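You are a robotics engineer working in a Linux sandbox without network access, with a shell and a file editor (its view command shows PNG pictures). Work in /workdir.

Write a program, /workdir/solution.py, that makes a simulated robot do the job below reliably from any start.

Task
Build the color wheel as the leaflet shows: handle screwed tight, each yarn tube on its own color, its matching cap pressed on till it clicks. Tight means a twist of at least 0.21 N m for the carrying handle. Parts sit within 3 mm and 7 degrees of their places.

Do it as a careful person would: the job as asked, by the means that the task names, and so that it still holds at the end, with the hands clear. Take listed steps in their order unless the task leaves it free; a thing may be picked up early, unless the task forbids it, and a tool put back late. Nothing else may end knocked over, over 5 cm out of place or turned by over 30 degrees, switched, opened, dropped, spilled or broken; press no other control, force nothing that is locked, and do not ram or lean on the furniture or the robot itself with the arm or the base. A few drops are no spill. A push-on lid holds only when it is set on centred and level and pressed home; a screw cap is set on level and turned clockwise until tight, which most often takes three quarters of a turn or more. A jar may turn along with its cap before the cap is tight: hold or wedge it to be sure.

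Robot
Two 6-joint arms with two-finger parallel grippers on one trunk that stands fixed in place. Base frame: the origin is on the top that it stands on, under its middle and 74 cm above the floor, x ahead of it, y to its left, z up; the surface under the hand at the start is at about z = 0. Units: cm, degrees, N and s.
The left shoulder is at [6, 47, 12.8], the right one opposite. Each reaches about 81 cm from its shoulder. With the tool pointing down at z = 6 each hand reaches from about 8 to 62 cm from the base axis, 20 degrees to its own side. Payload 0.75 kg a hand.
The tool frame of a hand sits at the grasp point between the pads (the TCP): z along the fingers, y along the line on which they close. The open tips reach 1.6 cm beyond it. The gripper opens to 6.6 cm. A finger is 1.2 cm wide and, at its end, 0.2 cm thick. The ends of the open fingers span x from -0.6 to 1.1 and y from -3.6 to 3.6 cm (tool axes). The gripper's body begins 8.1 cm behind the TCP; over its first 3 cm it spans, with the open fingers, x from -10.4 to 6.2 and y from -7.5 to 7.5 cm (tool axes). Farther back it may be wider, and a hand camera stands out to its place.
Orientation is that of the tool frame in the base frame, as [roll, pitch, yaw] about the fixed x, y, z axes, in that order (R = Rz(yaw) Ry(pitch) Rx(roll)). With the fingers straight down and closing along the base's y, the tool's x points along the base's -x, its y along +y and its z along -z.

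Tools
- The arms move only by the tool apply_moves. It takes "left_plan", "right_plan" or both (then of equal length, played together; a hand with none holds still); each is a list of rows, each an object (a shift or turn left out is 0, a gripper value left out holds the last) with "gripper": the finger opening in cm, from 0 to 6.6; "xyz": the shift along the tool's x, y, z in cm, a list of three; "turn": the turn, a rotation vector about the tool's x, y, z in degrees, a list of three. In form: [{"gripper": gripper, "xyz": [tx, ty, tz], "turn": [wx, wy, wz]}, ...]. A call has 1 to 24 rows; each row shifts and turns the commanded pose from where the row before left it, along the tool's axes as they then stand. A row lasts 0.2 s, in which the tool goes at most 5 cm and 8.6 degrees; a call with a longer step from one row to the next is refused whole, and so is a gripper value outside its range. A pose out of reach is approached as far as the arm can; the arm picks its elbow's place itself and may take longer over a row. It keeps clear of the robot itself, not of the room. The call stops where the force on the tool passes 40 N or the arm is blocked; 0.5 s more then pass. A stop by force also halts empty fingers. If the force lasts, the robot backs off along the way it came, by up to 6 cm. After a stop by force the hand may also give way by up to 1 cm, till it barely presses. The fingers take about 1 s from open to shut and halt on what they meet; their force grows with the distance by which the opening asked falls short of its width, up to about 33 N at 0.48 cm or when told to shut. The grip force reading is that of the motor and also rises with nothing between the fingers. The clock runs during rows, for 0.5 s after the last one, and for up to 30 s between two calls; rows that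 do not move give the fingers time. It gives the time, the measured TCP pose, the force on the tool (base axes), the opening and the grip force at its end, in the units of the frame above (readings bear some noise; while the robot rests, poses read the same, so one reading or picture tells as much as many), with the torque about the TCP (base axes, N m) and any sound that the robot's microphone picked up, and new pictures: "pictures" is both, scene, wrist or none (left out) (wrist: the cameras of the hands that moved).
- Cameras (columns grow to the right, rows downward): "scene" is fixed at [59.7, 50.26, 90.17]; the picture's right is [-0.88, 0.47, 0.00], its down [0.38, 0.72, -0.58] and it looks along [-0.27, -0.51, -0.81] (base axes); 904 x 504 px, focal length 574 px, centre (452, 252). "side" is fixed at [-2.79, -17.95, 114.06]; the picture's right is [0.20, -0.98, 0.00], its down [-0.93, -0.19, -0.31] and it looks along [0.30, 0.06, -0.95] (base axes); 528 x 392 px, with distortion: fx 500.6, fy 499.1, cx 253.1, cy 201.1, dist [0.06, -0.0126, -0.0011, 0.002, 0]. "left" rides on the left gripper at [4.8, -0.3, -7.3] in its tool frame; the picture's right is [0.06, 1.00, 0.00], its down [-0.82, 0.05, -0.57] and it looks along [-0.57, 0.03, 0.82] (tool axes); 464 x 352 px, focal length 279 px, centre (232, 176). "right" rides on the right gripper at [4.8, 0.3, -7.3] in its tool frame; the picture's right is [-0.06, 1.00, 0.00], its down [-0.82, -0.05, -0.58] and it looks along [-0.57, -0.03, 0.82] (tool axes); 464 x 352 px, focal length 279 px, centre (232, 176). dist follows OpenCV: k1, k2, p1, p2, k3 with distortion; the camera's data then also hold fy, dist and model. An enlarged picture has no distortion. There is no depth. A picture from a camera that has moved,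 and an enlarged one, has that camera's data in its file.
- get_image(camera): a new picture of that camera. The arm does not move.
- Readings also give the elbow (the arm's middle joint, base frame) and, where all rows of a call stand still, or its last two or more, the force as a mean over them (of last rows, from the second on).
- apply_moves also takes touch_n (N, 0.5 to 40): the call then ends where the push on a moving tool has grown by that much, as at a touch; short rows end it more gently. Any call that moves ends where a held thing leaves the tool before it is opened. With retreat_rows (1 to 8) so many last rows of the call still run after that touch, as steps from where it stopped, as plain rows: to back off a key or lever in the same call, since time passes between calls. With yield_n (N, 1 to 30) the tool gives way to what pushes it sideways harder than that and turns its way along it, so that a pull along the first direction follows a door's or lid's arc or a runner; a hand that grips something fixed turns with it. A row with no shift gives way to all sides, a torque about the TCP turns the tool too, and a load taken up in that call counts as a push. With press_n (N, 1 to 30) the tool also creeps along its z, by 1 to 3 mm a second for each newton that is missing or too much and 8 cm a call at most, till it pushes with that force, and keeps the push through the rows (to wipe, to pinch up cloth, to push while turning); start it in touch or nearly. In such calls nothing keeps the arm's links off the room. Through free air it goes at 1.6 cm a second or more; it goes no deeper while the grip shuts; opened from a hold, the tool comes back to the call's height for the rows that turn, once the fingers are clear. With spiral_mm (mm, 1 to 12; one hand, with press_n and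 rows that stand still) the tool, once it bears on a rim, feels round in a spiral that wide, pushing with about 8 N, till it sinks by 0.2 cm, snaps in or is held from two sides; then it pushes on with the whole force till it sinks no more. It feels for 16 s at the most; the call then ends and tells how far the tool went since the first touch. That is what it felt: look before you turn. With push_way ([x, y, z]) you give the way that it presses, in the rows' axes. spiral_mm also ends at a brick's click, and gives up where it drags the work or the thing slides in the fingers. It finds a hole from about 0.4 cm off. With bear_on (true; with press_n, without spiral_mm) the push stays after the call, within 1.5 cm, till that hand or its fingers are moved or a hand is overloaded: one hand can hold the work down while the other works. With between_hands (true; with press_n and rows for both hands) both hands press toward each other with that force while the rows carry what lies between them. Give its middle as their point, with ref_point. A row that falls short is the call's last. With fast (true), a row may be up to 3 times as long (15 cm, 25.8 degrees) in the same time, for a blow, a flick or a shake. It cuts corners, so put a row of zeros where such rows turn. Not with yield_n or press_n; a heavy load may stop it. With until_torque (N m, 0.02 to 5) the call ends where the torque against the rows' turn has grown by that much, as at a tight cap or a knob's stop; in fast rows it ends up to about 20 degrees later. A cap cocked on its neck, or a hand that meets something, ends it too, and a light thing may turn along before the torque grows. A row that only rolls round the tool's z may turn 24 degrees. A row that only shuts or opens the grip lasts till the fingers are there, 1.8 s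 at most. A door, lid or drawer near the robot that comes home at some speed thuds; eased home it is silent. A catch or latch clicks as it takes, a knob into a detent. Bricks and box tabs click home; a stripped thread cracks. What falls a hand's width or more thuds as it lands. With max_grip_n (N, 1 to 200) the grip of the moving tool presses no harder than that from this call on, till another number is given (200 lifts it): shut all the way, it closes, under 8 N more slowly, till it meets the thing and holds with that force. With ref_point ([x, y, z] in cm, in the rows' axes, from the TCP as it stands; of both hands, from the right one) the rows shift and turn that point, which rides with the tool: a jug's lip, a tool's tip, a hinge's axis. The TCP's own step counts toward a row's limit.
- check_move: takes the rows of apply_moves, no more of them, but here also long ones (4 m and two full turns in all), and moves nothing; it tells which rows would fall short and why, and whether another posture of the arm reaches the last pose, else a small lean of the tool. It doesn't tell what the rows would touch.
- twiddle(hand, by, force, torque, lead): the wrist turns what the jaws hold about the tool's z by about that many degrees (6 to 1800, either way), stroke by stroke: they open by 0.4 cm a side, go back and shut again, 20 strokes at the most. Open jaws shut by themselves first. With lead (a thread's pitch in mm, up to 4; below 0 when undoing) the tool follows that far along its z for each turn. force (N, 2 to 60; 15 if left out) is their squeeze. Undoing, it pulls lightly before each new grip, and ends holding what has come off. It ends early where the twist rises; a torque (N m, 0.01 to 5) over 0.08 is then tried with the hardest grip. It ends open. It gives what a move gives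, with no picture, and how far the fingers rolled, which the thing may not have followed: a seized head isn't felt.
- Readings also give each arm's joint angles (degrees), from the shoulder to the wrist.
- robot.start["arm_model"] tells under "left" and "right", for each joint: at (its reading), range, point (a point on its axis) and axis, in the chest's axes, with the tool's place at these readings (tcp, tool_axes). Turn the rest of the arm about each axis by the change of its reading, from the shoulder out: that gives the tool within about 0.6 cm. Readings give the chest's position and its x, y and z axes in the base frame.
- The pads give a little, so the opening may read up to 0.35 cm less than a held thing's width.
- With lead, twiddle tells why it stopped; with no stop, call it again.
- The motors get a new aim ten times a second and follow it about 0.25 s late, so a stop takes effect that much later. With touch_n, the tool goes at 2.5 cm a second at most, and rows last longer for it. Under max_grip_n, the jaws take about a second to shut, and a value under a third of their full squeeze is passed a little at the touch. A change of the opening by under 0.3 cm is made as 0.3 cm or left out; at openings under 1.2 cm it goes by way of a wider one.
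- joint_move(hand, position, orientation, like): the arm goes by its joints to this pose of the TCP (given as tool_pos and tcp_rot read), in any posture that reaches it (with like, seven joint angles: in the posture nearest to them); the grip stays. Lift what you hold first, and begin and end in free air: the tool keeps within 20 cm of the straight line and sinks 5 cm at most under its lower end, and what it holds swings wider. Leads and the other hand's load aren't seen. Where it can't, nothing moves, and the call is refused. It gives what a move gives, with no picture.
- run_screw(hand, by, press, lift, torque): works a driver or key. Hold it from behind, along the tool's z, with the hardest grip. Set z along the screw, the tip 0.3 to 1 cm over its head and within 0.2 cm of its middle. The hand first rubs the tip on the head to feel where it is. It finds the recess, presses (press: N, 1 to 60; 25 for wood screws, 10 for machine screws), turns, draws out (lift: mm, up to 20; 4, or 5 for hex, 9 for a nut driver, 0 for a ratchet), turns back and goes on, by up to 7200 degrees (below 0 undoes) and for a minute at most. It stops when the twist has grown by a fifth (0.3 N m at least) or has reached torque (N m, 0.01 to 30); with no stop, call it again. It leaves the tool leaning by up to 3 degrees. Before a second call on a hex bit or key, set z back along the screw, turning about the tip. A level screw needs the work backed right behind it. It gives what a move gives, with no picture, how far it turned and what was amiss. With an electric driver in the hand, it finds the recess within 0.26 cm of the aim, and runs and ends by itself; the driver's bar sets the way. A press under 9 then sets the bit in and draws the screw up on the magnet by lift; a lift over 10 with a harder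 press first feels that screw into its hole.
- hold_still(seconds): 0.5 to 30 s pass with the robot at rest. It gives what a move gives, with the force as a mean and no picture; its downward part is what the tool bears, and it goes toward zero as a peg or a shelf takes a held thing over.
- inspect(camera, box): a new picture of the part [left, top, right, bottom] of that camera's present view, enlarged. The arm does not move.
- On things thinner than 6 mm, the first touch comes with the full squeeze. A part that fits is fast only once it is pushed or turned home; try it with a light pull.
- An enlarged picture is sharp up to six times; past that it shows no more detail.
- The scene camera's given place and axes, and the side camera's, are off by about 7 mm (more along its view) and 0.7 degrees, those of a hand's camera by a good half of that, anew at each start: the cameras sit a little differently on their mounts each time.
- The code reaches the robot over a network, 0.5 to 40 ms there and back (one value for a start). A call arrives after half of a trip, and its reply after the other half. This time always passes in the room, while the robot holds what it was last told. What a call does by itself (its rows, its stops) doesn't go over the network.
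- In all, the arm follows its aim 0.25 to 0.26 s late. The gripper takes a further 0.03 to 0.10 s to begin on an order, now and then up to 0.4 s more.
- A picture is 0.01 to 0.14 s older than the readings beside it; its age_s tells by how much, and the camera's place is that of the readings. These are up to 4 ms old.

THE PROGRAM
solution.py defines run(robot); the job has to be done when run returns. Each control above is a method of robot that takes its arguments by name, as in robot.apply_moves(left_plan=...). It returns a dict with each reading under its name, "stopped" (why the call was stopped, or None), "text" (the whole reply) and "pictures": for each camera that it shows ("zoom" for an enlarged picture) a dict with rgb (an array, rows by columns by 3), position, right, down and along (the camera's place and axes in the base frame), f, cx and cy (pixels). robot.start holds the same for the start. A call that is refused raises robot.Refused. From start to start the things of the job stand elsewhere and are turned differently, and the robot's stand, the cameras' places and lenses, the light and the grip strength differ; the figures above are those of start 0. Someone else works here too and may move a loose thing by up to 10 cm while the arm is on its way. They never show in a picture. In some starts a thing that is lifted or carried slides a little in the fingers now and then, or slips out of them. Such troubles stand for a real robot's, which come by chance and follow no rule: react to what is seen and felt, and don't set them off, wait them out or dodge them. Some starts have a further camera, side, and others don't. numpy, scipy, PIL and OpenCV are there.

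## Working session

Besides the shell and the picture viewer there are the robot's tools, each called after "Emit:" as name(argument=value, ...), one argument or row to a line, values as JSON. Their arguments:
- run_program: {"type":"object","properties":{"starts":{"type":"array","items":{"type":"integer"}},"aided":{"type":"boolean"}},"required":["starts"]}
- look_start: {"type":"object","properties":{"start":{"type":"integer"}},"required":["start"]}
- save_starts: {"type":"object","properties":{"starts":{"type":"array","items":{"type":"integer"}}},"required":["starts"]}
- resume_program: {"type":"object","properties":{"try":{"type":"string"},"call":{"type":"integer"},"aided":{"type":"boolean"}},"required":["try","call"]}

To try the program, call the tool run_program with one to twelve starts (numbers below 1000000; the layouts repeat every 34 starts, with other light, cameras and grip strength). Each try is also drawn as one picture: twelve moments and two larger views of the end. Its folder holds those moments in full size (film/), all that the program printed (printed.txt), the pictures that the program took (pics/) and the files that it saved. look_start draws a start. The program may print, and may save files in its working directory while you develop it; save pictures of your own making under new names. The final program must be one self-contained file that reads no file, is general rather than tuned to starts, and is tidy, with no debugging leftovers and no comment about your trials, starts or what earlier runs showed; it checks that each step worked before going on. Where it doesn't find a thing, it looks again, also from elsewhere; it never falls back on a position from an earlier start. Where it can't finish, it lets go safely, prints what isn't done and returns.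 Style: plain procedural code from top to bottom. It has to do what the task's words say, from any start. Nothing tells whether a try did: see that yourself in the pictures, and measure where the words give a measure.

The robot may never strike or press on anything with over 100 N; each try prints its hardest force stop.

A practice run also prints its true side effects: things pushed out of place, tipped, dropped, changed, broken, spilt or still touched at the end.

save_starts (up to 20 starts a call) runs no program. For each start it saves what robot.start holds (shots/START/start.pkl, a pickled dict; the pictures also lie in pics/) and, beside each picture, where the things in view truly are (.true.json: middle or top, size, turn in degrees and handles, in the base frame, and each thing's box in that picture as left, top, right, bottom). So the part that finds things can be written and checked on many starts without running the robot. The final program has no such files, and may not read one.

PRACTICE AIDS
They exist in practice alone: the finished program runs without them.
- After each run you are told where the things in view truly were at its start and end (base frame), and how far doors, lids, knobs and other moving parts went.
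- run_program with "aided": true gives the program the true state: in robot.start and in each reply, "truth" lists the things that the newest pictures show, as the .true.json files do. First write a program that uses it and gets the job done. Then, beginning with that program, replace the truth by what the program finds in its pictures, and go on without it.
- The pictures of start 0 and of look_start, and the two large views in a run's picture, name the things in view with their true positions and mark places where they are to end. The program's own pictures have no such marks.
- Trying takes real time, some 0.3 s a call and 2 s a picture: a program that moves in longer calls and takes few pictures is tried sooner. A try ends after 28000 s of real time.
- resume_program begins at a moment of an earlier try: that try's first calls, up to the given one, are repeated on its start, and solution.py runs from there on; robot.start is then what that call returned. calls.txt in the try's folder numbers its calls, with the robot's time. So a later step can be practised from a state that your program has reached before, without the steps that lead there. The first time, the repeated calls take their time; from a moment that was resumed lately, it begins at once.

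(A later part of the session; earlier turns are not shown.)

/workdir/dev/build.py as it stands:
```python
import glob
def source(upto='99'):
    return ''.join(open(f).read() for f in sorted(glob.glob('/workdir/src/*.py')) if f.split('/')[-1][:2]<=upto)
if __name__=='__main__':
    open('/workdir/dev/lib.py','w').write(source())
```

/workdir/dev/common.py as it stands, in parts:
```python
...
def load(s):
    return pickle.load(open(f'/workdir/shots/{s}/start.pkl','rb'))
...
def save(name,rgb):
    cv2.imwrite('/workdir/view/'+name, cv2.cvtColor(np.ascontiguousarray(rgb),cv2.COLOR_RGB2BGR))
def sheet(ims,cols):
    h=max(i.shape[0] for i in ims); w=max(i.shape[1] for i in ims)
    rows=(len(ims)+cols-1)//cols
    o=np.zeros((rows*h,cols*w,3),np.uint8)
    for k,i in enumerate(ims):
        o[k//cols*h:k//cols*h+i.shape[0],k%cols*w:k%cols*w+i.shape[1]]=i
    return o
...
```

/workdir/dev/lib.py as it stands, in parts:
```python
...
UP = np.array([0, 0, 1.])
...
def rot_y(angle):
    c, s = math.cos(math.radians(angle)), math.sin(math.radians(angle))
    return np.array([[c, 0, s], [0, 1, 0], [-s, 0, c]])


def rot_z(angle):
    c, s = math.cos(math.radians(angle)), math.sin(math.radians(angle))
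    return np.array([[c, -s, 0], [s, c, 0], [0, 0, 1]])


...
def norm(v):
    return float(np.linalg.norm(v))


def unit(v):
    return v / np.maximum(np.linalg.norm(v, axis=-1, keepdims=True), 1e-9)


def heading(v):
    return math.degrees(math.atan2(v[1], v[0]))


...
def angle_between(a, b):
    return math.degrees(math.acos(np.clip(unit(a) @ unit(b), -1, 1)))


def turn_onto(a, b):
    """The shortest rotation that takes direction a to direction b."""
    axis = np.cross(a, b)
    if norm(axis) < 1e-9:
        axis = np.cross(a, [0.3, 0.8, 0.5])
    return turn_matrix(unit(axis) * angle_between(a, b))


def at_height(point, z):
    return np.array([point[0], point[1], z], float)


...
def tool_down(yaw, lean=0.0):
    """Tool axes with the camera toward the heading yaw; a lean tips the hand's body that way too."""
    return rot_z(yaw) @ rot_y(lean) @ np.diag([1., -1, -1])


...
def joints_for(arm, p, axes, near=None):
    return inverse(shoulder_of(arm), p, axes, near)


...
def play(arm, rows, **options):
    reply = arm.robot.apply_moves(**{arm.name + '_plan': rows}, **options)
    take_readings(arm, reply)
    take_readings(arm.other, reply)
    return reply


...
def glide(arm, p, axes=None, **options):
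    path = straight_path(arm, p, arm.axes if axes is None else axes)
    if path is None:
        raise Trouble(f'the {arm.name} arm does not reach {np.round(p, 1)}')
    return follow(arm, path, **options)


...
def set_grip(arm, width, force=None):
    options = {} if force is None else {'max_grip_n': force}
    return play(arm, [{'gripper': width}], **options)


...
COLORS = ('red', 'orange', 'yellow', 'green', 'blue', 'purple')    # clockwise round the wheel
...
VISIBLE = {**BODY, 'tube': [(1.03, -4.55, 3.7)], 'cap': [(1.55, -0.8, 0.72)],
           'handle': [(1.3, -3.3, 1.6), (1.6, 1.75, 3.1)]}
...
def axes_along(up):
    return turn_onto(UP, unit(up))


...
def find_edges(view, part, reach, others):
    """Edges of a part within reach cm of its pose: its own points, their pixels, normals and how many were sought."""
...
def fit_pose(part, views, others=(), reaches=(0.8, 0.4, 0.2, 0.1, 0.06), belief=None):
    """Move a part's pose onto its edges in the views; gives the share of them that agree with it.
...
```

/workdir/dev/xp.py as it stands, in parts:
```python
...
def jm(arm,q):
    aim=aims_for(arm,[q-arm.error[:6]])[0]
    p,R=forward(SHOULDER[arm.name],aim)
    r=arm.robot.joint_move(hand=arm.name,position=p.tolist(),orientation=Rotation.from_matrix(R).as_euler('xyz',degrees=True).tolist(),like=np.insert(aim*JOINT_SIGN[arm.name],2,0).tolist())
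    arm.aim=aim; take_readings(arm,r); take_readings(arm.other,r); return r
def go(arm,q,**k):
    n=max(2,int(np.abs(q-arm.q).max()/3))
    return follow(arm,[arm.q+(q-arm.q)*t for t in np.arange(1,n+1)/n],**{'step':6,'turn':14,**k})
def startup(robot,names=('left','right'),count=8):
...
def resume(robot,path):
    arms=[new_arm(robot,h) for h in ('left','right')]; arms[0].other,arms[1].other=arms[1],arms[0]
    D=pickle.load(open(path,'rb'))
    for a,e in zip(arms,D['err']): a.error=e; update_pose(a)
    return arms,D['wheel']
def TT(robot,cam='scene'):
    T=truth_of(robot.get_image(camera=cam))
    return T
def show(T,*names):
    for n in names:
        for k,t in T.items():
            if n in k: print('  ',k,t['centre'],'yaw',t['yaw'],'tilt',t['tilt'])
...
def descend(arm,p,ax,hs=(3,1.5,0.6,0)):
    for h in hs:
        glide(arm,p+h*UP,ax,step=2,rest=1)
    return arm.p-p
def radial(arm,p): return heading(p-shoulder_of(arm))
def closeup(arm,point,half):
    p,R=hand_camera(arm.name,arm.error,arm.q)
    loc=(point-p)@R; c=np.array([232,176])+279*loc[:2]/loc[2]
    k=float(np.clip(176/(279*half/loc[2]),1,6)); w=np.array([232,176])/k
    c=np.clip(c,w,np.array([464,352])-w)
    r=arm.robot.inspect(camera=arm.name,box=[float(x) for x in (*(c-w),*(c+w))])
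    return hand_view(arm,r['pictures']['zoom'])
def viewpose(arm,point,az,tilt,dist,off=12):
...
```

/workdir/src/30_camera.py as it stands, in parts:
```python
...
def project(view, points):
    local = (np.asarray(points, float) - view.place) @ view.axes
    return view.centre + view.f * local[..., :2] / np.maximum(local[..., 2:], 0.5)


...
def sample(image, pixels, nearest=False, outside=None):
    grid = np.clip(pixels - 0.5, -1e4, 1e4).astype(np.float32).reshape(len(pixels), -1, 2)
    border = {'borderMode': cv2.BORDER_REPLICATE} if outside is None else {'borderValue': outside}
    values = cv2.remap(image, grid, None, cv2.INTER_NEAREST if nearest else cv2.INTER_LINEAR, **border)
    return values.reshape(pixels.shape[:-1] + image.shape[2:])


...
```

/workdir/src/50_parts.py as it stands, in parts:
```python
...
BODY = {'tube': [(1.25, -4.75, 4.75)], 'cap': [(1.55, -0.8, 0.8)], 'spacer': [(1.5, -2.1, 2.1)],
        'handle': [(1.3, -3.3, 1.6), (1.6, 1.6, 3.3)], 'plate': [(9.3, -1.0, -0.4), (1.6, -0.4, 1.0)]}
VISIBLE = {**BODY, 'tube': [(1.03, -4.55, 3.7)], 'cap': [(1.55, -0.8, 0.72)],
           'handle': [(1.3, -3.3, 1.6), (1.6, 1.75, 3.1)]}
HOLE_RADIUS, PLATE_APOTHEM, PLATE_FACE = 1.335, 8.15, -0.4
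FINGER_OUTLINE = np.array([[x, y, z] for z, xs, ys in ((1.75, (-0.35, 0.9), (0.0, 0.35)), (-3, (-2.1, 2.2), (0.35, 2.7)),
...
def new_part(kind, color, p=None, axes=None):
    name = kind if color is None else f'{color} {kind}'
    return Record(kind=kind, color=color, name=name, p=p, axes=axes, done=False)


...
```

View /workdir/view/a.png

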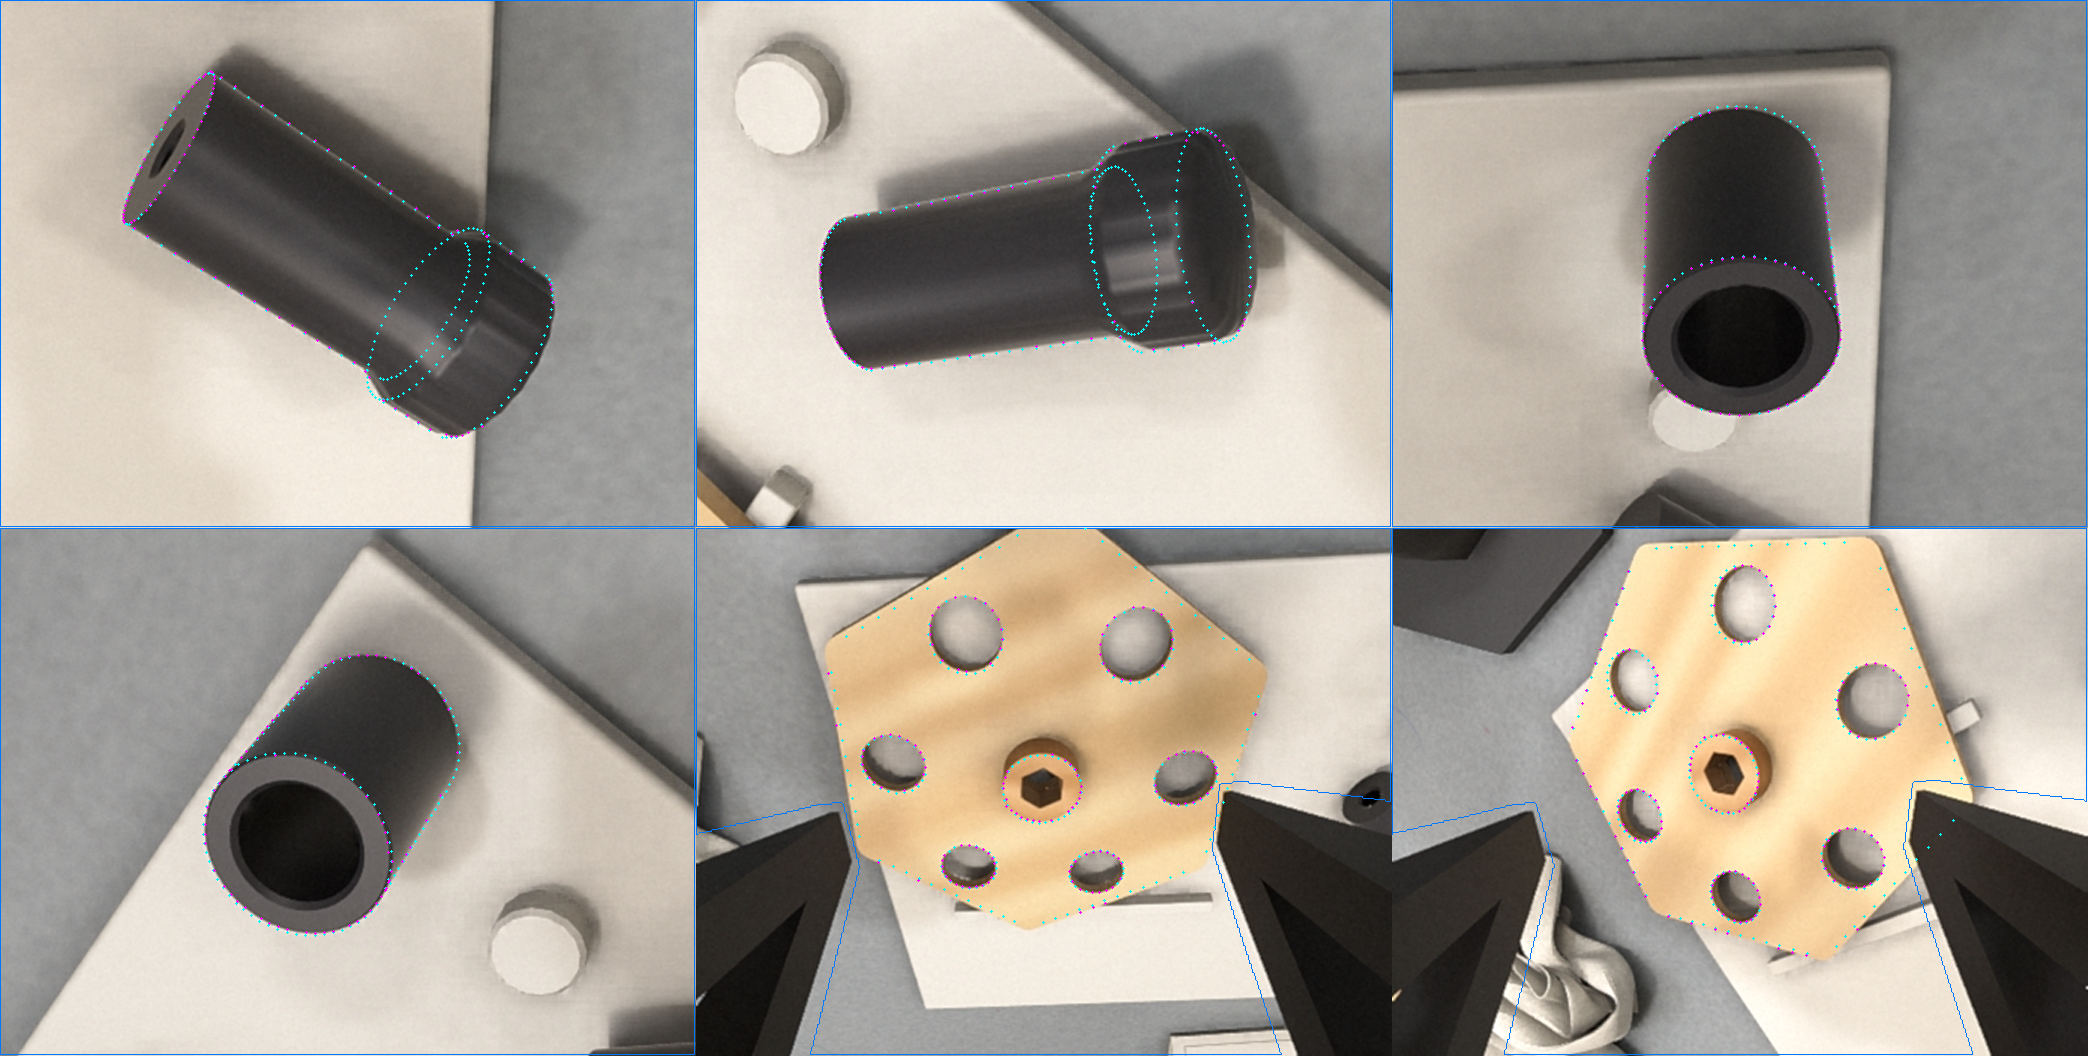

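View /workdir/view/b.png

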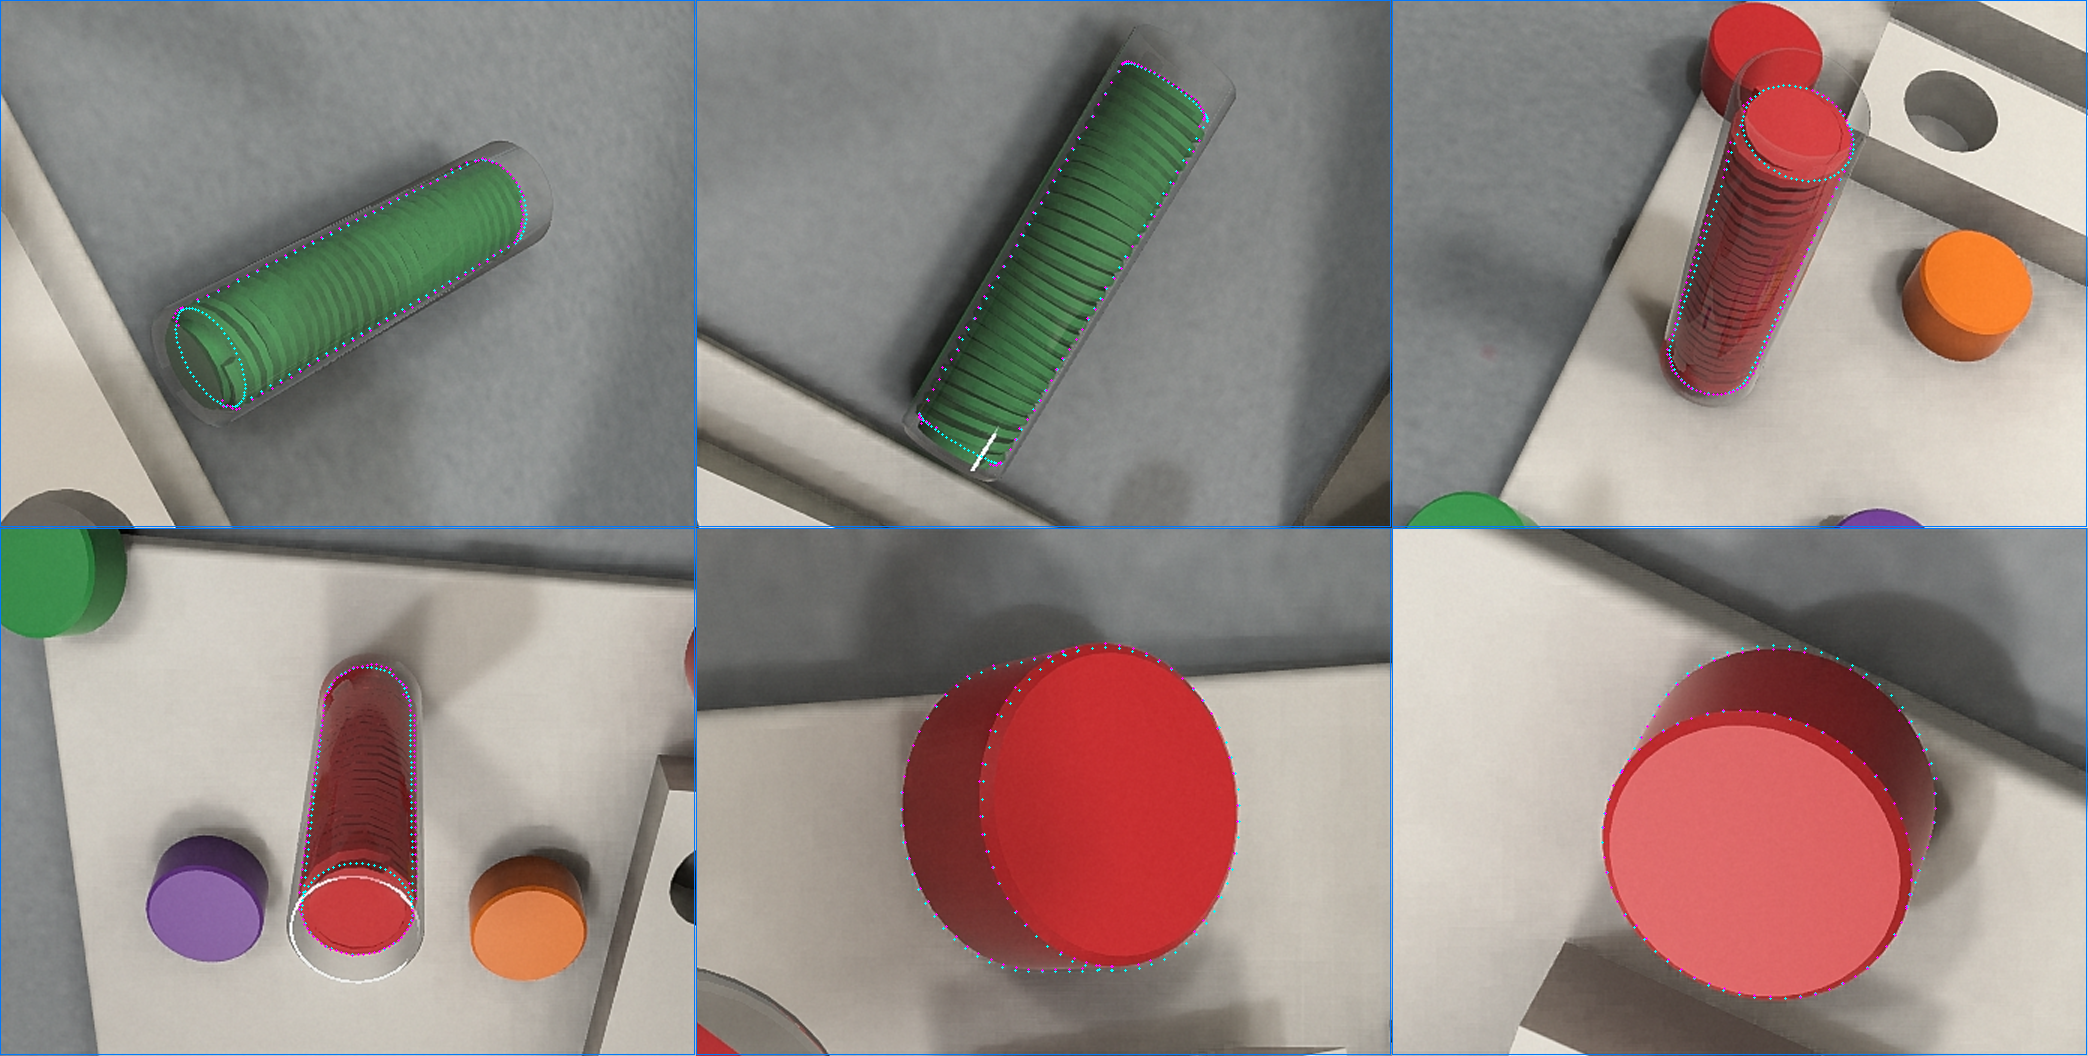

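```bash
cd /workdir/dev; cat > v3.py <<'EOF'
from vis import *
V=pickle.load(open('v2.pkl','rb'))
ims=[]
for n,half in (('green yarn tube',5.5),('carrying handle',5.5)):
    vs,p=V[n]
    for v in vs[:3] if 'yarn' in n else vs[:1]:
        z=p.axes[:,2]; e=unit(v.place-p.p); y=unit(np.cross(z,e)); s=130
        U,W=np.meshgrid(np.arange(-half,half,1/s),np.arange(-1.8,1.8,1/s))
        im=np.ascontiguousarray(sample(v.rgb,project(v,p.p+U[...,None]*z+W[...,None]*y)))
        im=np.clip((im.astype(float)-30)*1.8,0,255).astype(np.uint8)
        for k in np.arange(-5,5.1,0.5): cv2.line(im,(int((k+half)*s),0),(int((k+half)*s),30 if k%1 else 470),(255,255,0),1)
        for k in (-1.5,-1.25,-1,0,1,1.25,1.5): cv2.line(im,(0,int((k+1.8)*s)),(1430 if abs(k)==1.25 and 0 else 150,int((k+1.8)*s)),(255,255,0),1); cv2.line(im,(640,int((k+1.8)*s)),(760,int((k+1.8)*s)),(255,255,0),1)
        print(n,angle_between(e,z)); ims.append(im)
cm.save('a.png',cm.sheet(ims,1))
def score(n):
    vs,p=V[n]; q=Record(**vars(p)); fit_pose(q,vs,reaches=(0.2,0.1,0.06)); tot=0;N=0
    for v in vs:
        loc,found,nn,c=find_edges(v,q,0.08,()); m=((project(v,q.p+loc@q.axes.T)-found)*nn).sum(1)*norm(v.place-q.p)/v.f
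        tot+=np.exp(-(m/0.05)**2).sum(); N+=c
    return tot/N
for name,vals in (('PLATE_APOTHEM',np.arange(8.2,8.65,0.05)),('HOLE_RADIUS',np.arange(1.28,1.42,0.02)),('PLATE_FACE',np.arange(-0.7,-0.15,0.1))):
    r=[]
    for x in vals: setattr(lib,name,x); r.append(score('tube guide plate'))
    setattr(lib,name,vals[np.argmax(r)]); print(name,vals[np.argmax(r)],np.array(r))
print(V['tube guide plate'][1].p)
for kind,ns,i,j,vals in (('tube',['green yarn tube','red yarn tube'],0,0,np.arange(1,1.15,0.02)),('tube',['green yarn tube','red yarn tube'],0,1,np.arange(-4.9,-4.4,0.07)),('cap',['red tube cap','green tube cap'],0,0,np.arange(1.5,1.6,0.015)),('cap',['red tube cap','green tube cap'],0,2,np.arange(0.6,0.85,0.03)),('spacer',['long spacer'],0,0,np.arange(1.44,1.56,0.02)),('handle',['carrying handle'],0,0,np.arange(1.24,1.36,0.02)),('handle',['carrying handle'],1,0,np.arange(1.5,1.65,0.02)),('handle',['carrying handle'],1,2,np.arange(2.8,3.35,0.07))):
    r=[]
    def st(x):
        s=[list(a) for a in VISIBLE[kind]]; s[i][j]=x; VISIBLE[kind]=s
    for x in vals: st(x); r.append(np.mean([score(n) for n in ns]))
    st(vals[np.argmax(r)]); print(kind,i,j,vals[np.argmax(r)].round(3),np.array(r))
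EOF
python v3.py
```

```text
green yarn tube 85.13957017163004
green yarn tube 54.68582458475203
green yarn tube 89.0616182972846
carrying handle 89.54867157982751
PLATE_APOTHEM 8.350000000000001 [0.37 0.43 0.56 0.58 0.5  0.45 0.43 0.43 0.44 0.44]
HOLE_RADIUS 1.3 [0.62 0.7  0.66 0.56 0.43 0.35 0.37]
PLATE_FACE -0.4 [0.64 0.64 0.67 0.7  0.66 0.63]
[ 26.77 -42.57   2.41]
tube 0 0 1.08 [0.44 0.46 0.51 0.59 0.65 0.6  0.47 0.3 ]
tube 0 1 -4.55 [0.53 0.53 0.6  0.6  0.63 0.65 0.63 0.62]
cap 0 0 1.545 [0.63 0.65 0.75 0.77 0.7  0.53 0.39]
cap 0 2 0.66 [0.78 0.79 0.8  0.79 0.77 0.75 0.73 0.68 0.65]
spacer 0 0 1.5 [0.44 0.58 0.72 0.72 0.52 0.28 0.14]
handle 0 0 1.3 [0.36 0.42 0.43 0.43 0.41 0.38 0.33]
handle 1 0 1.56 [0.41 0.43 0.44 0.45 0.45 0.43 0.42 0.39]
handle 1 2 3.22 [0.4  0.41 0.43 0.45 0.44 0.45 0.47 0.43]
```

View /workdir/view/a.png

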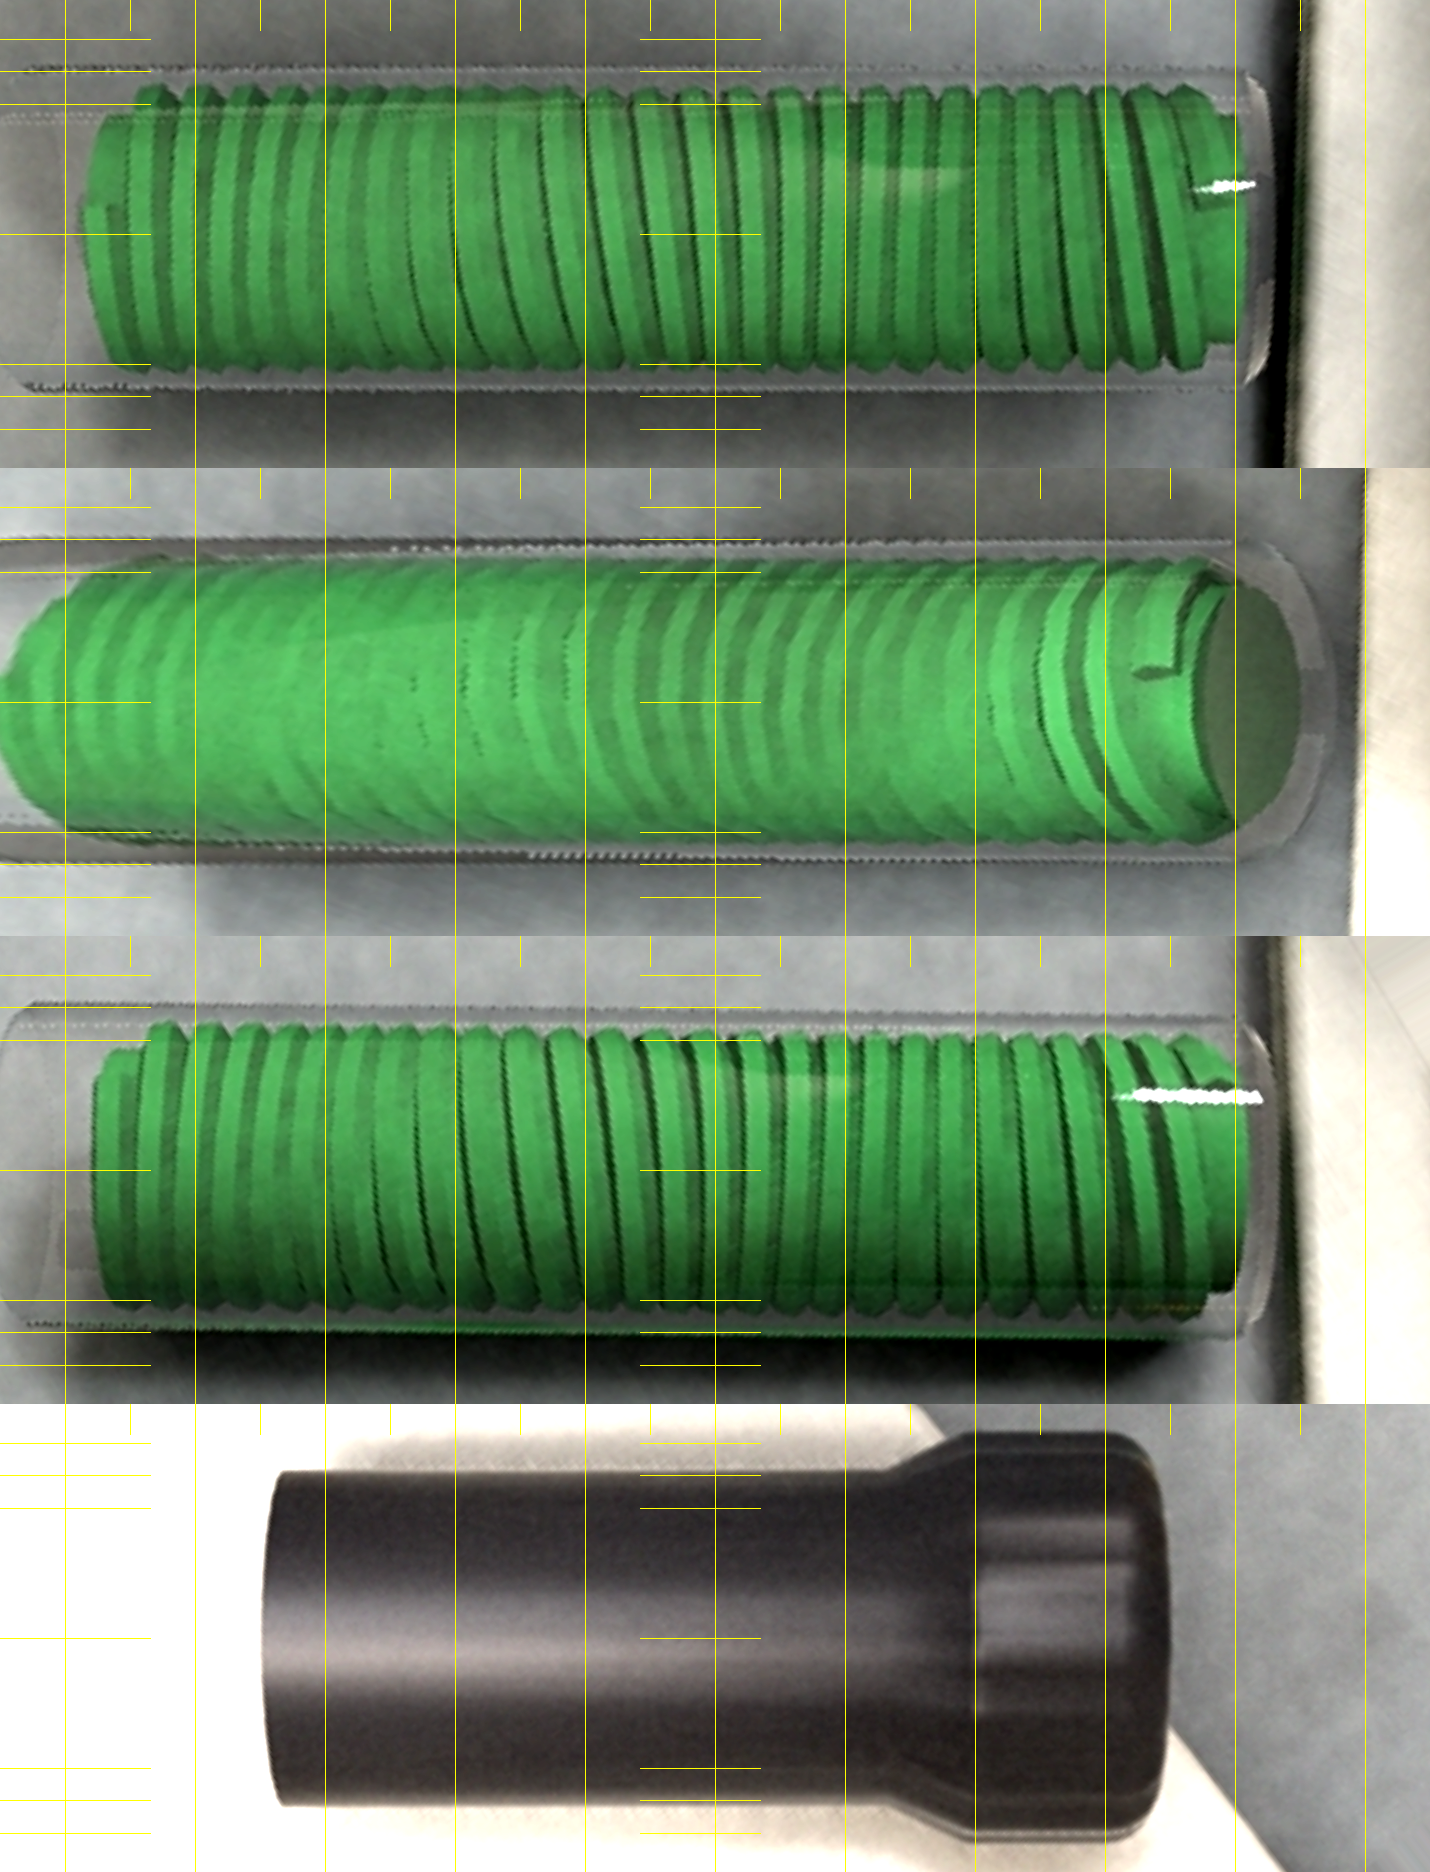

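```bash
cd /workdir; python - <<'EOF'
s=open('/workdir/src/50_parts.py').read()
s=s.replace("'handle': [(1.3, -3.3, 1.6), (1.6, 1.6, 3.3)], 'plate': [(9.3, -1.0, -0.4)","'handle': [(1.3, -3.3, 1.6), (1.6, 1.6, 3.3)], 'plate': [(9.4, -1.0, -0.4)")
s=s.replace("""'tube': [(1.03, -4.55, 3.7)], 'cap': [(1.55, -0.8, 0.72)],
           'handle': [(1.3, -3.3, 1.6), (1.6, 1.75, 3.1)]}""","""'tube': [(1.08, -4.35, 3.98)], 'cap': [(1.545, -0.8, 0.68)],
           'handle': [(1.3, -3.3, 1.35), (1.57, 1.95, 3.2)]}""")
s=s.replace("1.335, 8.15, -0.4","1.305, 8.33, -0.4")
open('/workdir/src/50_parts.py','w').write(s)
EOF
python dev/build.py; cat >> dev/xp.py <<'EOF'
def part_of(n,t):
    w=n.split(); kind={'tube':'tube','cap':'cap','spacer':'spacer','handle':'handle','plate':'plate'}[w[-1]]
    return new_part(kind,w[0] if w[0] in COLORS else None,np.array(t['centre'],float),np.eye(3))
HALF={'plate':11,'tube':5.5,'cap':2.8,'spacer':3.6,'handle':4.5}
def locate(arm,n,t,views=((180,30),(90,15))):
    c=np.array(t['centre']); p0=part_of(n,t); vs=[]
    for az,tilt in views:
        q=viewpose(arm,c,az,tilt,25)
        if q is not None: go(arm,q,rest=1); vs.append(closeup(arm,c,HALF[p0.kind]))
    best=None
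    for h in (range(0,360,30) if t['tilt']>10 else [0]):
        p=part_of(n,t); p.axes=rot_z(h)@rot_y(t['tilt']) if t['tilt']>10 else rot_z(t['yaw']+30)
        s=fit_pose(p,vs)
        if best is None or s>best[0]: best=(s,p)
    print('located',n,round(best[0],2),best[1].p,best[1].axes[:,2]); return best[1]
def hold(arm,part): arm.held=Record(part=part,p=(part.p-arm.p)@arm.axes,axes=arm.axes.T@part.axes)
def inhand(arm):
    h=arm.held; part=h.part; part.p=arm.p+arm.axes@h.p; part.axes=arm.axes@h.axes
    v=closeup(arm,part.p,HALF[part.kind]*0.85); P,A=v.tool
    b=lambda p,axes:[(p-P)@A[:,1]/0.05,axes[:,2]@A[:,1]/0.02]
    s=fit_pose(part,[v],belief=b,reaches=(0.5,0.25,0.1,0.06)); h.p=(part.p-P)@A; h.axes=A.T@part.axes
    print('inhand',part.name,round(s,2),h.p,h.axes[:,2]*57.3,'yaw',round(heading(h.axes[:,0]),1)); return v
def tool_for(arm,p,axes):
    A=axes@arm.held.axes.T; return p-A@arm.held.p,A
def upright(arm,yaw):
    A=tool_down(yaw); return turn_onto(A@arm.held.axes[:,2],UP)@A@arm.held.axes
def part_now(arm): return arm.p+arm.axes@arm.held.p
EOF
cat > solution.py <<'EOF'
import sys; sys.path.insert(0,'/workdir/dev')
from xp import *
def run(robot):
    arms,wheel,S=startup(robot); L,R=arms
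    T=TT(robot)
    pickle.dump(dict(err=[a.error for a in arms],wheel=wheel,T=T),open('cal.pkl','wb'))
    W=at_height(wheel,0)
    sp=locate(R,'long spacer',T['long spacer']); ax=tool_down(radial(R,sp.p)+180+40); g=sp.p+2.1*UP
    go(R,joints_for(R,g+9*UP,ax),grip=4.4); descend(R,g,ax,(3,0)); set_grip(R,0,20); hold(R,sp)
    glide(R,g+9*UP,ax,rest=1); inhand(R)
    p,ax=tool_for(R,W+3.1*UP,upright(R,radial(R,W)+220)); descend(R,p,ax,(9,8,7,4,0.5,0)); set_grip(R,4.2); glide(R,W+14*UP,ax)
    pl=locate(R,'tube guide plate',T['tube guide plate'])
    want=radial(R,pl.p)+180; k=round((want-heading(pl.axes[:,0])-90)/60)
    ax=pl.axes@tool_down(90+60*k); g=pl.p+1.5*pl.axes[:,2]
    go(R,joints_for(R,g+9*UP,ax),grip=4.6); print(descend(R,g,ax,(3,0))); set_grip(R,0,200); hold(R,pl); print('w',R.width)
    glide(R,g+10*UP,ax,rest=1); inhand(R); show(TT(robot),'plate')
    k=round((heading(R.axes@R.held.axes[:,0])-wheel[2])/60); A=rot_z(wheel[2]+60*k)
    p,ax=tool_for(R,W+6.2*UP,A); glide(R,p+5*UP,ax,rest=1); inhand(R); p,ax=tool_for(R,W+6.2*UP,A)
    for z in (4.2,3.5,3,2.5,2.2,1.9,1.6,1.3,1,0.5,0,-0.3):
        glide(R,p+z*UP,ax,step=1,rest=2); print(z,part_now(R)-W,R.force)
    show(TT(robot),'plate','base'); set_grip(R,4.4); glide(R,W+14*UP,ax); show(TT(robot),'plate','base')
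    h=locate(R,'carrying handle',TT(robot)['carrying handle']); up=h.axes[:,2]
    ax=tool_down(heading(up)+180,-30); g=h.p+0.2*up
    q=joints_for(R,g-8*ax[:,2],ax); print(q); go(R,q,grip=4.6)
    glide(R,g-3*ax[:,2]+0.5*UP,ax); glide(R,g+0.5*UP,ax,rest=1); set_grip(R,0,25); hold(R,h); print('w',R.width)
    glide(R,g+12*UP,ax,rest=1); inhand(R)
    spot=np.array([40,-12,3.3]); yaw=radial(R,spot)
    A=tool_down(yaw,-60); A=turn_onto(A@R.held.axes[:,2],UP)@A; 
    p,ax=tool_for(R,spot,A@R.held.axes); q=joints_for(R,p+8*UP,ax); print(q,R.q)
    go(R,q,rest=1); inhand(R); A=turn_onto(ax@R.held.axes[:,2],UP)@ax; p,ax=tool_for(R,spot,A@R.held.axes)
    for z in (3,1,0.3,0,-0.3):
        glide(R,p+z*UP,ax,step=2,rest=2); print(z,part_now(R)-spot,R.force)
    set_grip(R,4.6); glide(R,R.p-5*ax[:,2]+UP,ax); glide(R,R.p+8*UP,ax); show(TT(robot),'handle')
EOF
```

```text
(no output)
```

Emit:
run_program(
  starts=[6],
  aided=true,
)

```text
start 6: the program crashed; ended at 116 s after 96 calls; force stops 0; side effects: wheel handle is still touched; picture: runs/009_start6/film.png
truly, at the start (base frame, cm): color wheel base middle [24.8, -6.1, 4.3], turned -6.0 degrees; long spacer middle [21.8, -25.6, 2.9], turned -21.0 degrees; tube guide plate middle [27.1, -42.5, 2.4], turned -66.0 degrees; red yarn tube middle [27.6, 35.8, 5.6], turned 62.0 degrees; orange yarn tube middle [27.0, 11.9, 5.6], turned -115.0 degrees; yellow yarn tube middle [46.3, 30.2, 5.6], turned 84.0 degrees; green yarn tube middle [51.9, 19.7, 1.2], turned -88.0 degrees; blue yarn tube middle [21.5, 14.4, 5.6], turned -60.0 degrees; purple yarn tube middle [44.6, 11.9, 5.6], turned 153.0 degrees; carrying handle middle [31.2, -25.5, 2.3], turned -128.0 degrees; red tube cap middle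 [36.4, 37.7, 1.6], turned -23.0 degrees; orange tube cap middle [32.2, 30.3, 1.6], turned 86.0 degrees; yellow tube cap middle [44.0, 38.2, 1.6], turned -88.0 degrees; green tube cap middle [20.3, 38.7, 1.3], turned -142.0 degrees; blue tube cap middle [37.0, 10.4, 1.3], turned -110.0 degrees; purple tube cap middle [23.6, 30.2, 1.6], turned -101.0 degrees
truly, at the end (base frame, cm): color wheel base middle [24.8, -6.1, 4.3], turned -6.0 degrees; long spacer middle [24.8, -6.0, 3.1], turned -6.0 degrees; tube guide plate middle [24.7, -6.1, 6.2], turned -66.0 degrees; red yarn tube middle [27.6, 35.8, 5.6], turned 62.0 degrees; orange yarn tube middle [27.0, 11.9, 5.6], turned -115.0 degrees; yellow yarn tube middle [46.3, 30.2, 5.6], turned 84.0 degrees; green yarn tube middle [51.9, 19.7, 1.2], turned -88.0 degrees; blue yarn tube middle [21.5, 14.4, 5.6], turned -60.0 degrees; purple yarn tube middle [44.6, 11.9, 5.6], turned 153.0 degrees; carrying handle middle [30.9, -25.2, 14.0], turned 157.0 degrees; red tube cap middle [36.4, 37.7, 1.6], turned -23.0 degrees; orange tube cap middle [32.2, 30.3, 1.6], turned 86.0 degrees; yellow tube cap middle [44.0, 38.2, 1.6], turned -88.0 degrees; green tube cap middle [20.3, 38.7, 1.3], turned -142.0 degrees; blue tube cap middle [37.0, 10.4, 1.3], turned -110.0 degrees; purple tube cap middle [23.6, 30.2, 1.6], turned -101.0 degrees
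calib 16 [24.61 -6.29 83.67] 0.24 41.9
located long spacer 0.79 [ 21.48 -25.81   2.79] [ 0. -0.  1.]
inhand spacer 0.9 [-0.25 -0.01  2.05] [  0.46   0.02 -57.3 ] yaw -122.2
located tube guide plate 0.87 [ 26.68 -42.75   2.28] [-0.08  0.    1.  ]
[-0.06 -0.01  0.04]
w 2.84
inhand plate 0.84 [-0.22  0.    1.56] [  0.34   0.12 -57.3 ] yaw -149.9
   tube guide plate [27.5, -42.4, 12.5] yaw -66.0 tilt 4
inhand plate 0.83 [-0.21  0.    1.55] [  0.3    0.07 -57.3 ] yaw -149.9
4.2 [-0.   -0.02 10.21] [ 0.12 -0.07  0.95]
3.5 [0.06 0.02 9.64] [ 0.17 -0.61  1.05]
3 [0.09 0.12 9.31] [-0.04  1.16  1.81]
2.5 [0.05 0.06 8.67] [-0.04  1.54  1.65]
2.2 [ 0.06 -0.02  8.41] [0.13 1.56 2.13]
1.9 [-0.   -0.1   8.05] [0.54 1.23 1.91]
1.6 [-0.02  0.03  7.81] [0.95 1.34 1.99]
1.3 [ 0.07 -0.03  7.57] [0.95 0.06 2.93]
1 [ 0.09 -0.02  7.23] [1.61 0.71 2.43]
0.5 [ 0.06 -0.02  6.71] [2.15 0.58 2.63]
0 [ 0.06 -0.03  6.23] [2.3  0.85 2.86]
-0.3 [ 0.08 -0.04  6.05] [-0.12 -3.42  2.75]
   tube guide plate [24.8, -6.1, 6.2] yaw -66.0 tilt 0
   color wheel base [24.8, -6.1, 4.3] yaw -6.0 tilt 0
   tube guide plate [24.7, -6.1, 6.2] yaw -66.0 tilt 0
   color wheel base [24.8, -6.1, 4.3] yaw -6.0 tilt 0
located carrying handle 0.45 [ 30.66 -25.57   2.21] [0.62 0.79 0.06]
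[44.32 26.33 84.56 -3.81 98.87 -7.13]
w 2.61
inhand handle 0.57 [-0.06  0.01  0.44] [-48.15  -0.11 -31.07] yaw 163.5
None [ 43.68  15.95  90.77  -4.18 103.04  -7.7 ]
Traceback (most recent call last):
  File "solution.py", line 30, in run
    go(R,q,rest=1); inhand(R); A=turn_onto(ax@R.held.axes[:,2],UP)@ax; p,ax=tool_for(R,spot,A@R.held.axes)
    ~~^^^^^^^^^^^^
  File "/workdir/dev/xp.py", line 20, in go
    n=max(2,int(np.abs(q-arm.q).max()/3))
                       ~^~~~~~
TypeError: unsupported operand type(s) for -: 'NoneType' and 'float'
```

```bash
cd /workdir; cat > solution.py <<'EOF'
import sys; sys.path.insert(0,'/workdir/dev')
from xp import *
def brief(r): return r['text'].split('time_s')[0][:400]+' | '+' '.join(l for l in r['text'].split('\n') if 'sound' in l or 'heard' in l or 'micro' in l)
def run(robot):
    arms,wheel=resume(robot,'/workdir/runs/009_start6/cal.pkl'); L,R=arms
    W=at_height(wheel,0); jm(R,R.q)
    h=new_part('handle',None); R.held=Record(part=h,p=np.array([-0.06,0,0.44]),axes=axes_along(np.array([-48.15,0,-31.07])))
    spot=np.array([42,-14,3.3]); yaw=radial(R,spot)+180
    A=tool_down(yaw,60); A=turn_onto(A@R.held.axes[:,2],UP)@A; 
    p,ax=tool_for(R,spot,A@R.held.axes); q=joints_for(R,p+8*UP,ax); print(q,R.q)
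    go(R,q,rest=1); inhand(R); A=turn_onto(ax@R.held.axes[:,2],UP)@ax; p,ax=tool_for(R,spot,A@R.held.axes)
    for z in (3,1,0.3,0,-0.3):
        glide(R,p+z*UP,ax,step=2,rest=2); print(z,part_now(R)-spot,R.force)
    set_grip(R,4.6); glide(R,R.p-5*ax[:,2]+UP,ax); glide(R,R.p+8*UP,ax); T=TT(robot); show(T,'handle')
    h=locate(R,'carrying handle',T['carrying handle'])
    ax=tool_down(radial(R,h.p)+180+40); g=h.p+3.4*UP
    go(R,joints_for(R,g+9*UP,ax),grip=4.6); descend(R,g,ax,(3,0)); set_grip(R,0,200); hold(R,h); print('w',R.width)
    glide(R,g+11*UP,ax,rest=1); inhand(R)
    p,ax=tool_for(R,W+10.5*UP,upright(R,radial(R,W)+180+90)); glide(R,p+3*UP,ax,rest=1); inhand(R); p,ax=tool_for(R,W+10.5*UP,upright(R,radial(R,W)+180+90))
    for z in (2,1.5,1.2,0.9,0.6,0.3,0,-0.3):
        r=glide(R,p+z*UP,ax,step=1,rest=2); print(z,part_now(R)-W,R.force,brief(r))
        if R.force[2]>7: break
    show(TT(robot),'handle'); print(R.q)
    for k in range(4):
        r=play(R,[{'turn':[0,0,15]}]*3,press_n=6,until_torque=0.3); print(part_now(R)-W,R.force,R.torque,R.q[5].round(1),brief(r)); show(TT(robot),'handle','base')
    print(r.keys())
EOF
```

```text
(no output)
```

Emit:
resume_program(
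  try="009_start6",
  call=96,
  aided=true,
)

```text
start 6: the program crashed; ended at 123 s after 4 calls; force stops 0; side effects: wheel handle is still touched; picture: runs/010_start6/film.png
truly, at the start (base frame, cm): color wheel base middle [24.8, -6.1, 4.3], turned -6.0 degrees; long spacer middle [21.8, -25.6, 2.9], turned -21.0 degrees; tube guide plate middle [27.1, -42.5, 2.4], turned -66.0 degrees; red yarn tube middle [27.6, 35.8, 5.6], turned 62.0 degrees; orange yarn tube middle [27.0, 11.9, 5.6], turned -115.0 degrees; yellow yarn tube middle [46.3, 30.2, 5.6], turned 84.0 degrees; green yarn tube middle [51.9, 19.7, 1.2], turned -88.0 degrees; blue yarn tube middle [21.5, 14.4, 5.6], turned -60.0 degrees; purple yarn tube middle [44.6, 11.9, 5.6], turned 153.0 degrees; carrying handle middle [31.2, -25.5, 2.3], turned -128.0 degrees; red tube cap middle [36.4, 37.7, 1.6], turned -23.0 degrees; orange tube cap middle [32.2, 30.3, 1.6], turned 86.0 degrees; yellow tube cap middle [44.0, 38.2, 1.6], turned -88.0 degrees; green tube cap middle [20.3, 38.7, 1.3], turned -142.0 degrees; blue tube cap middle [37.0, 10.4, 1.3], turned -110.0 degrees; purple tube cap middle [23.6, 30.2, 1.6], turned -101.0 degrees
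truly, at the end (base frame, cm): color wheel base middle [24.8, -6.1, 4.3], turned -6.0 degrees; long spacer middle [24.8, -6.0, 3.1], turned -6.0 degrees; tube guide plate middle [24.7, -6.1, 6.2], turned -66.0 degrees; red yarn tube middle [27.6, 35.8, 5.6], turned 62.0 degrees; orange yarn tube middle [27.0, 11.9, 5.6], turned -115.0 degrees; yellow yarn tube middle [46.3, 30.2, 5.6], turned 84.0 degrees; green yarn tube middle [51.9, 19.7, 1.2], turned -88.0 degrees; blue yarn tube middle [21.5, 14.4, 5.6], turned -60.0 degrees; purple yarn tube middle [44.6, 11.9, 5.6], turned 153.0 degrees; carrying handle middle [43.0, -13.5, 12.6], turned -158.0 degrees; red tube cap middle [36.4, 37.7, 1.6], turned -23.0 degrees; orange tube cap middle [32.2, 30.3, 1.6], turned 86.0 degrees; yellow tube cap middle [44.0, 38.2, 1.6], turned -88.0 degrees; green tube cap middle [20.3, 38.7, 1.3], turned -142.0 degrees; blue tube cap middle [37.0, 10.4, 1.3], turned -110.0 degrees; purple tube cap middle [23.6, 30.2, 1.6], turned -101.0 degrees
[  42.55    6.07  125.19 -180.      8.43 -180.  ] [ 43.68  15.92  90.81  -4.24 102.81  -7.72]
inhand handle 0.6 [-0.06  0.    0.43] [-47.8   -0.24 -31.6 ] yaw 175.9
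Traceback (most recent call last):
  File "solution.py", line 13, in run
    glide(R,p+z*UP,ax,step=2,rest=2); print(z,part_now(R)-spot,R.force)
    ~~~~~^^^^^^^^^^^^^^^^^^^^^^^^^^^
  File "/workdir/dev/lib.py", line 300, in glide
    raise Trouble(f'the {arm.name} arm does not reach {np.round(p, 1)}')
lib.Trouble: the right arm does not reach [ 41.7 -14.3   6.5]
```

```bash
cd /workdir; python - <<'EOF'
s=open('solution.py').read()
s=s.replace("yaw=radial(R,spot)+180\n","yaw=radial(R,spot)+180+40\n").replace("q=joints_for(R,p+8*UP,ax); print(q,R.q)","q=joints_for(R,p+8*UP,ax,np.array([40,0,100,0,40,0])); print(q,R.q)")
open('solution.py','w').write(s)
EOF
```

```text
(no output)
```

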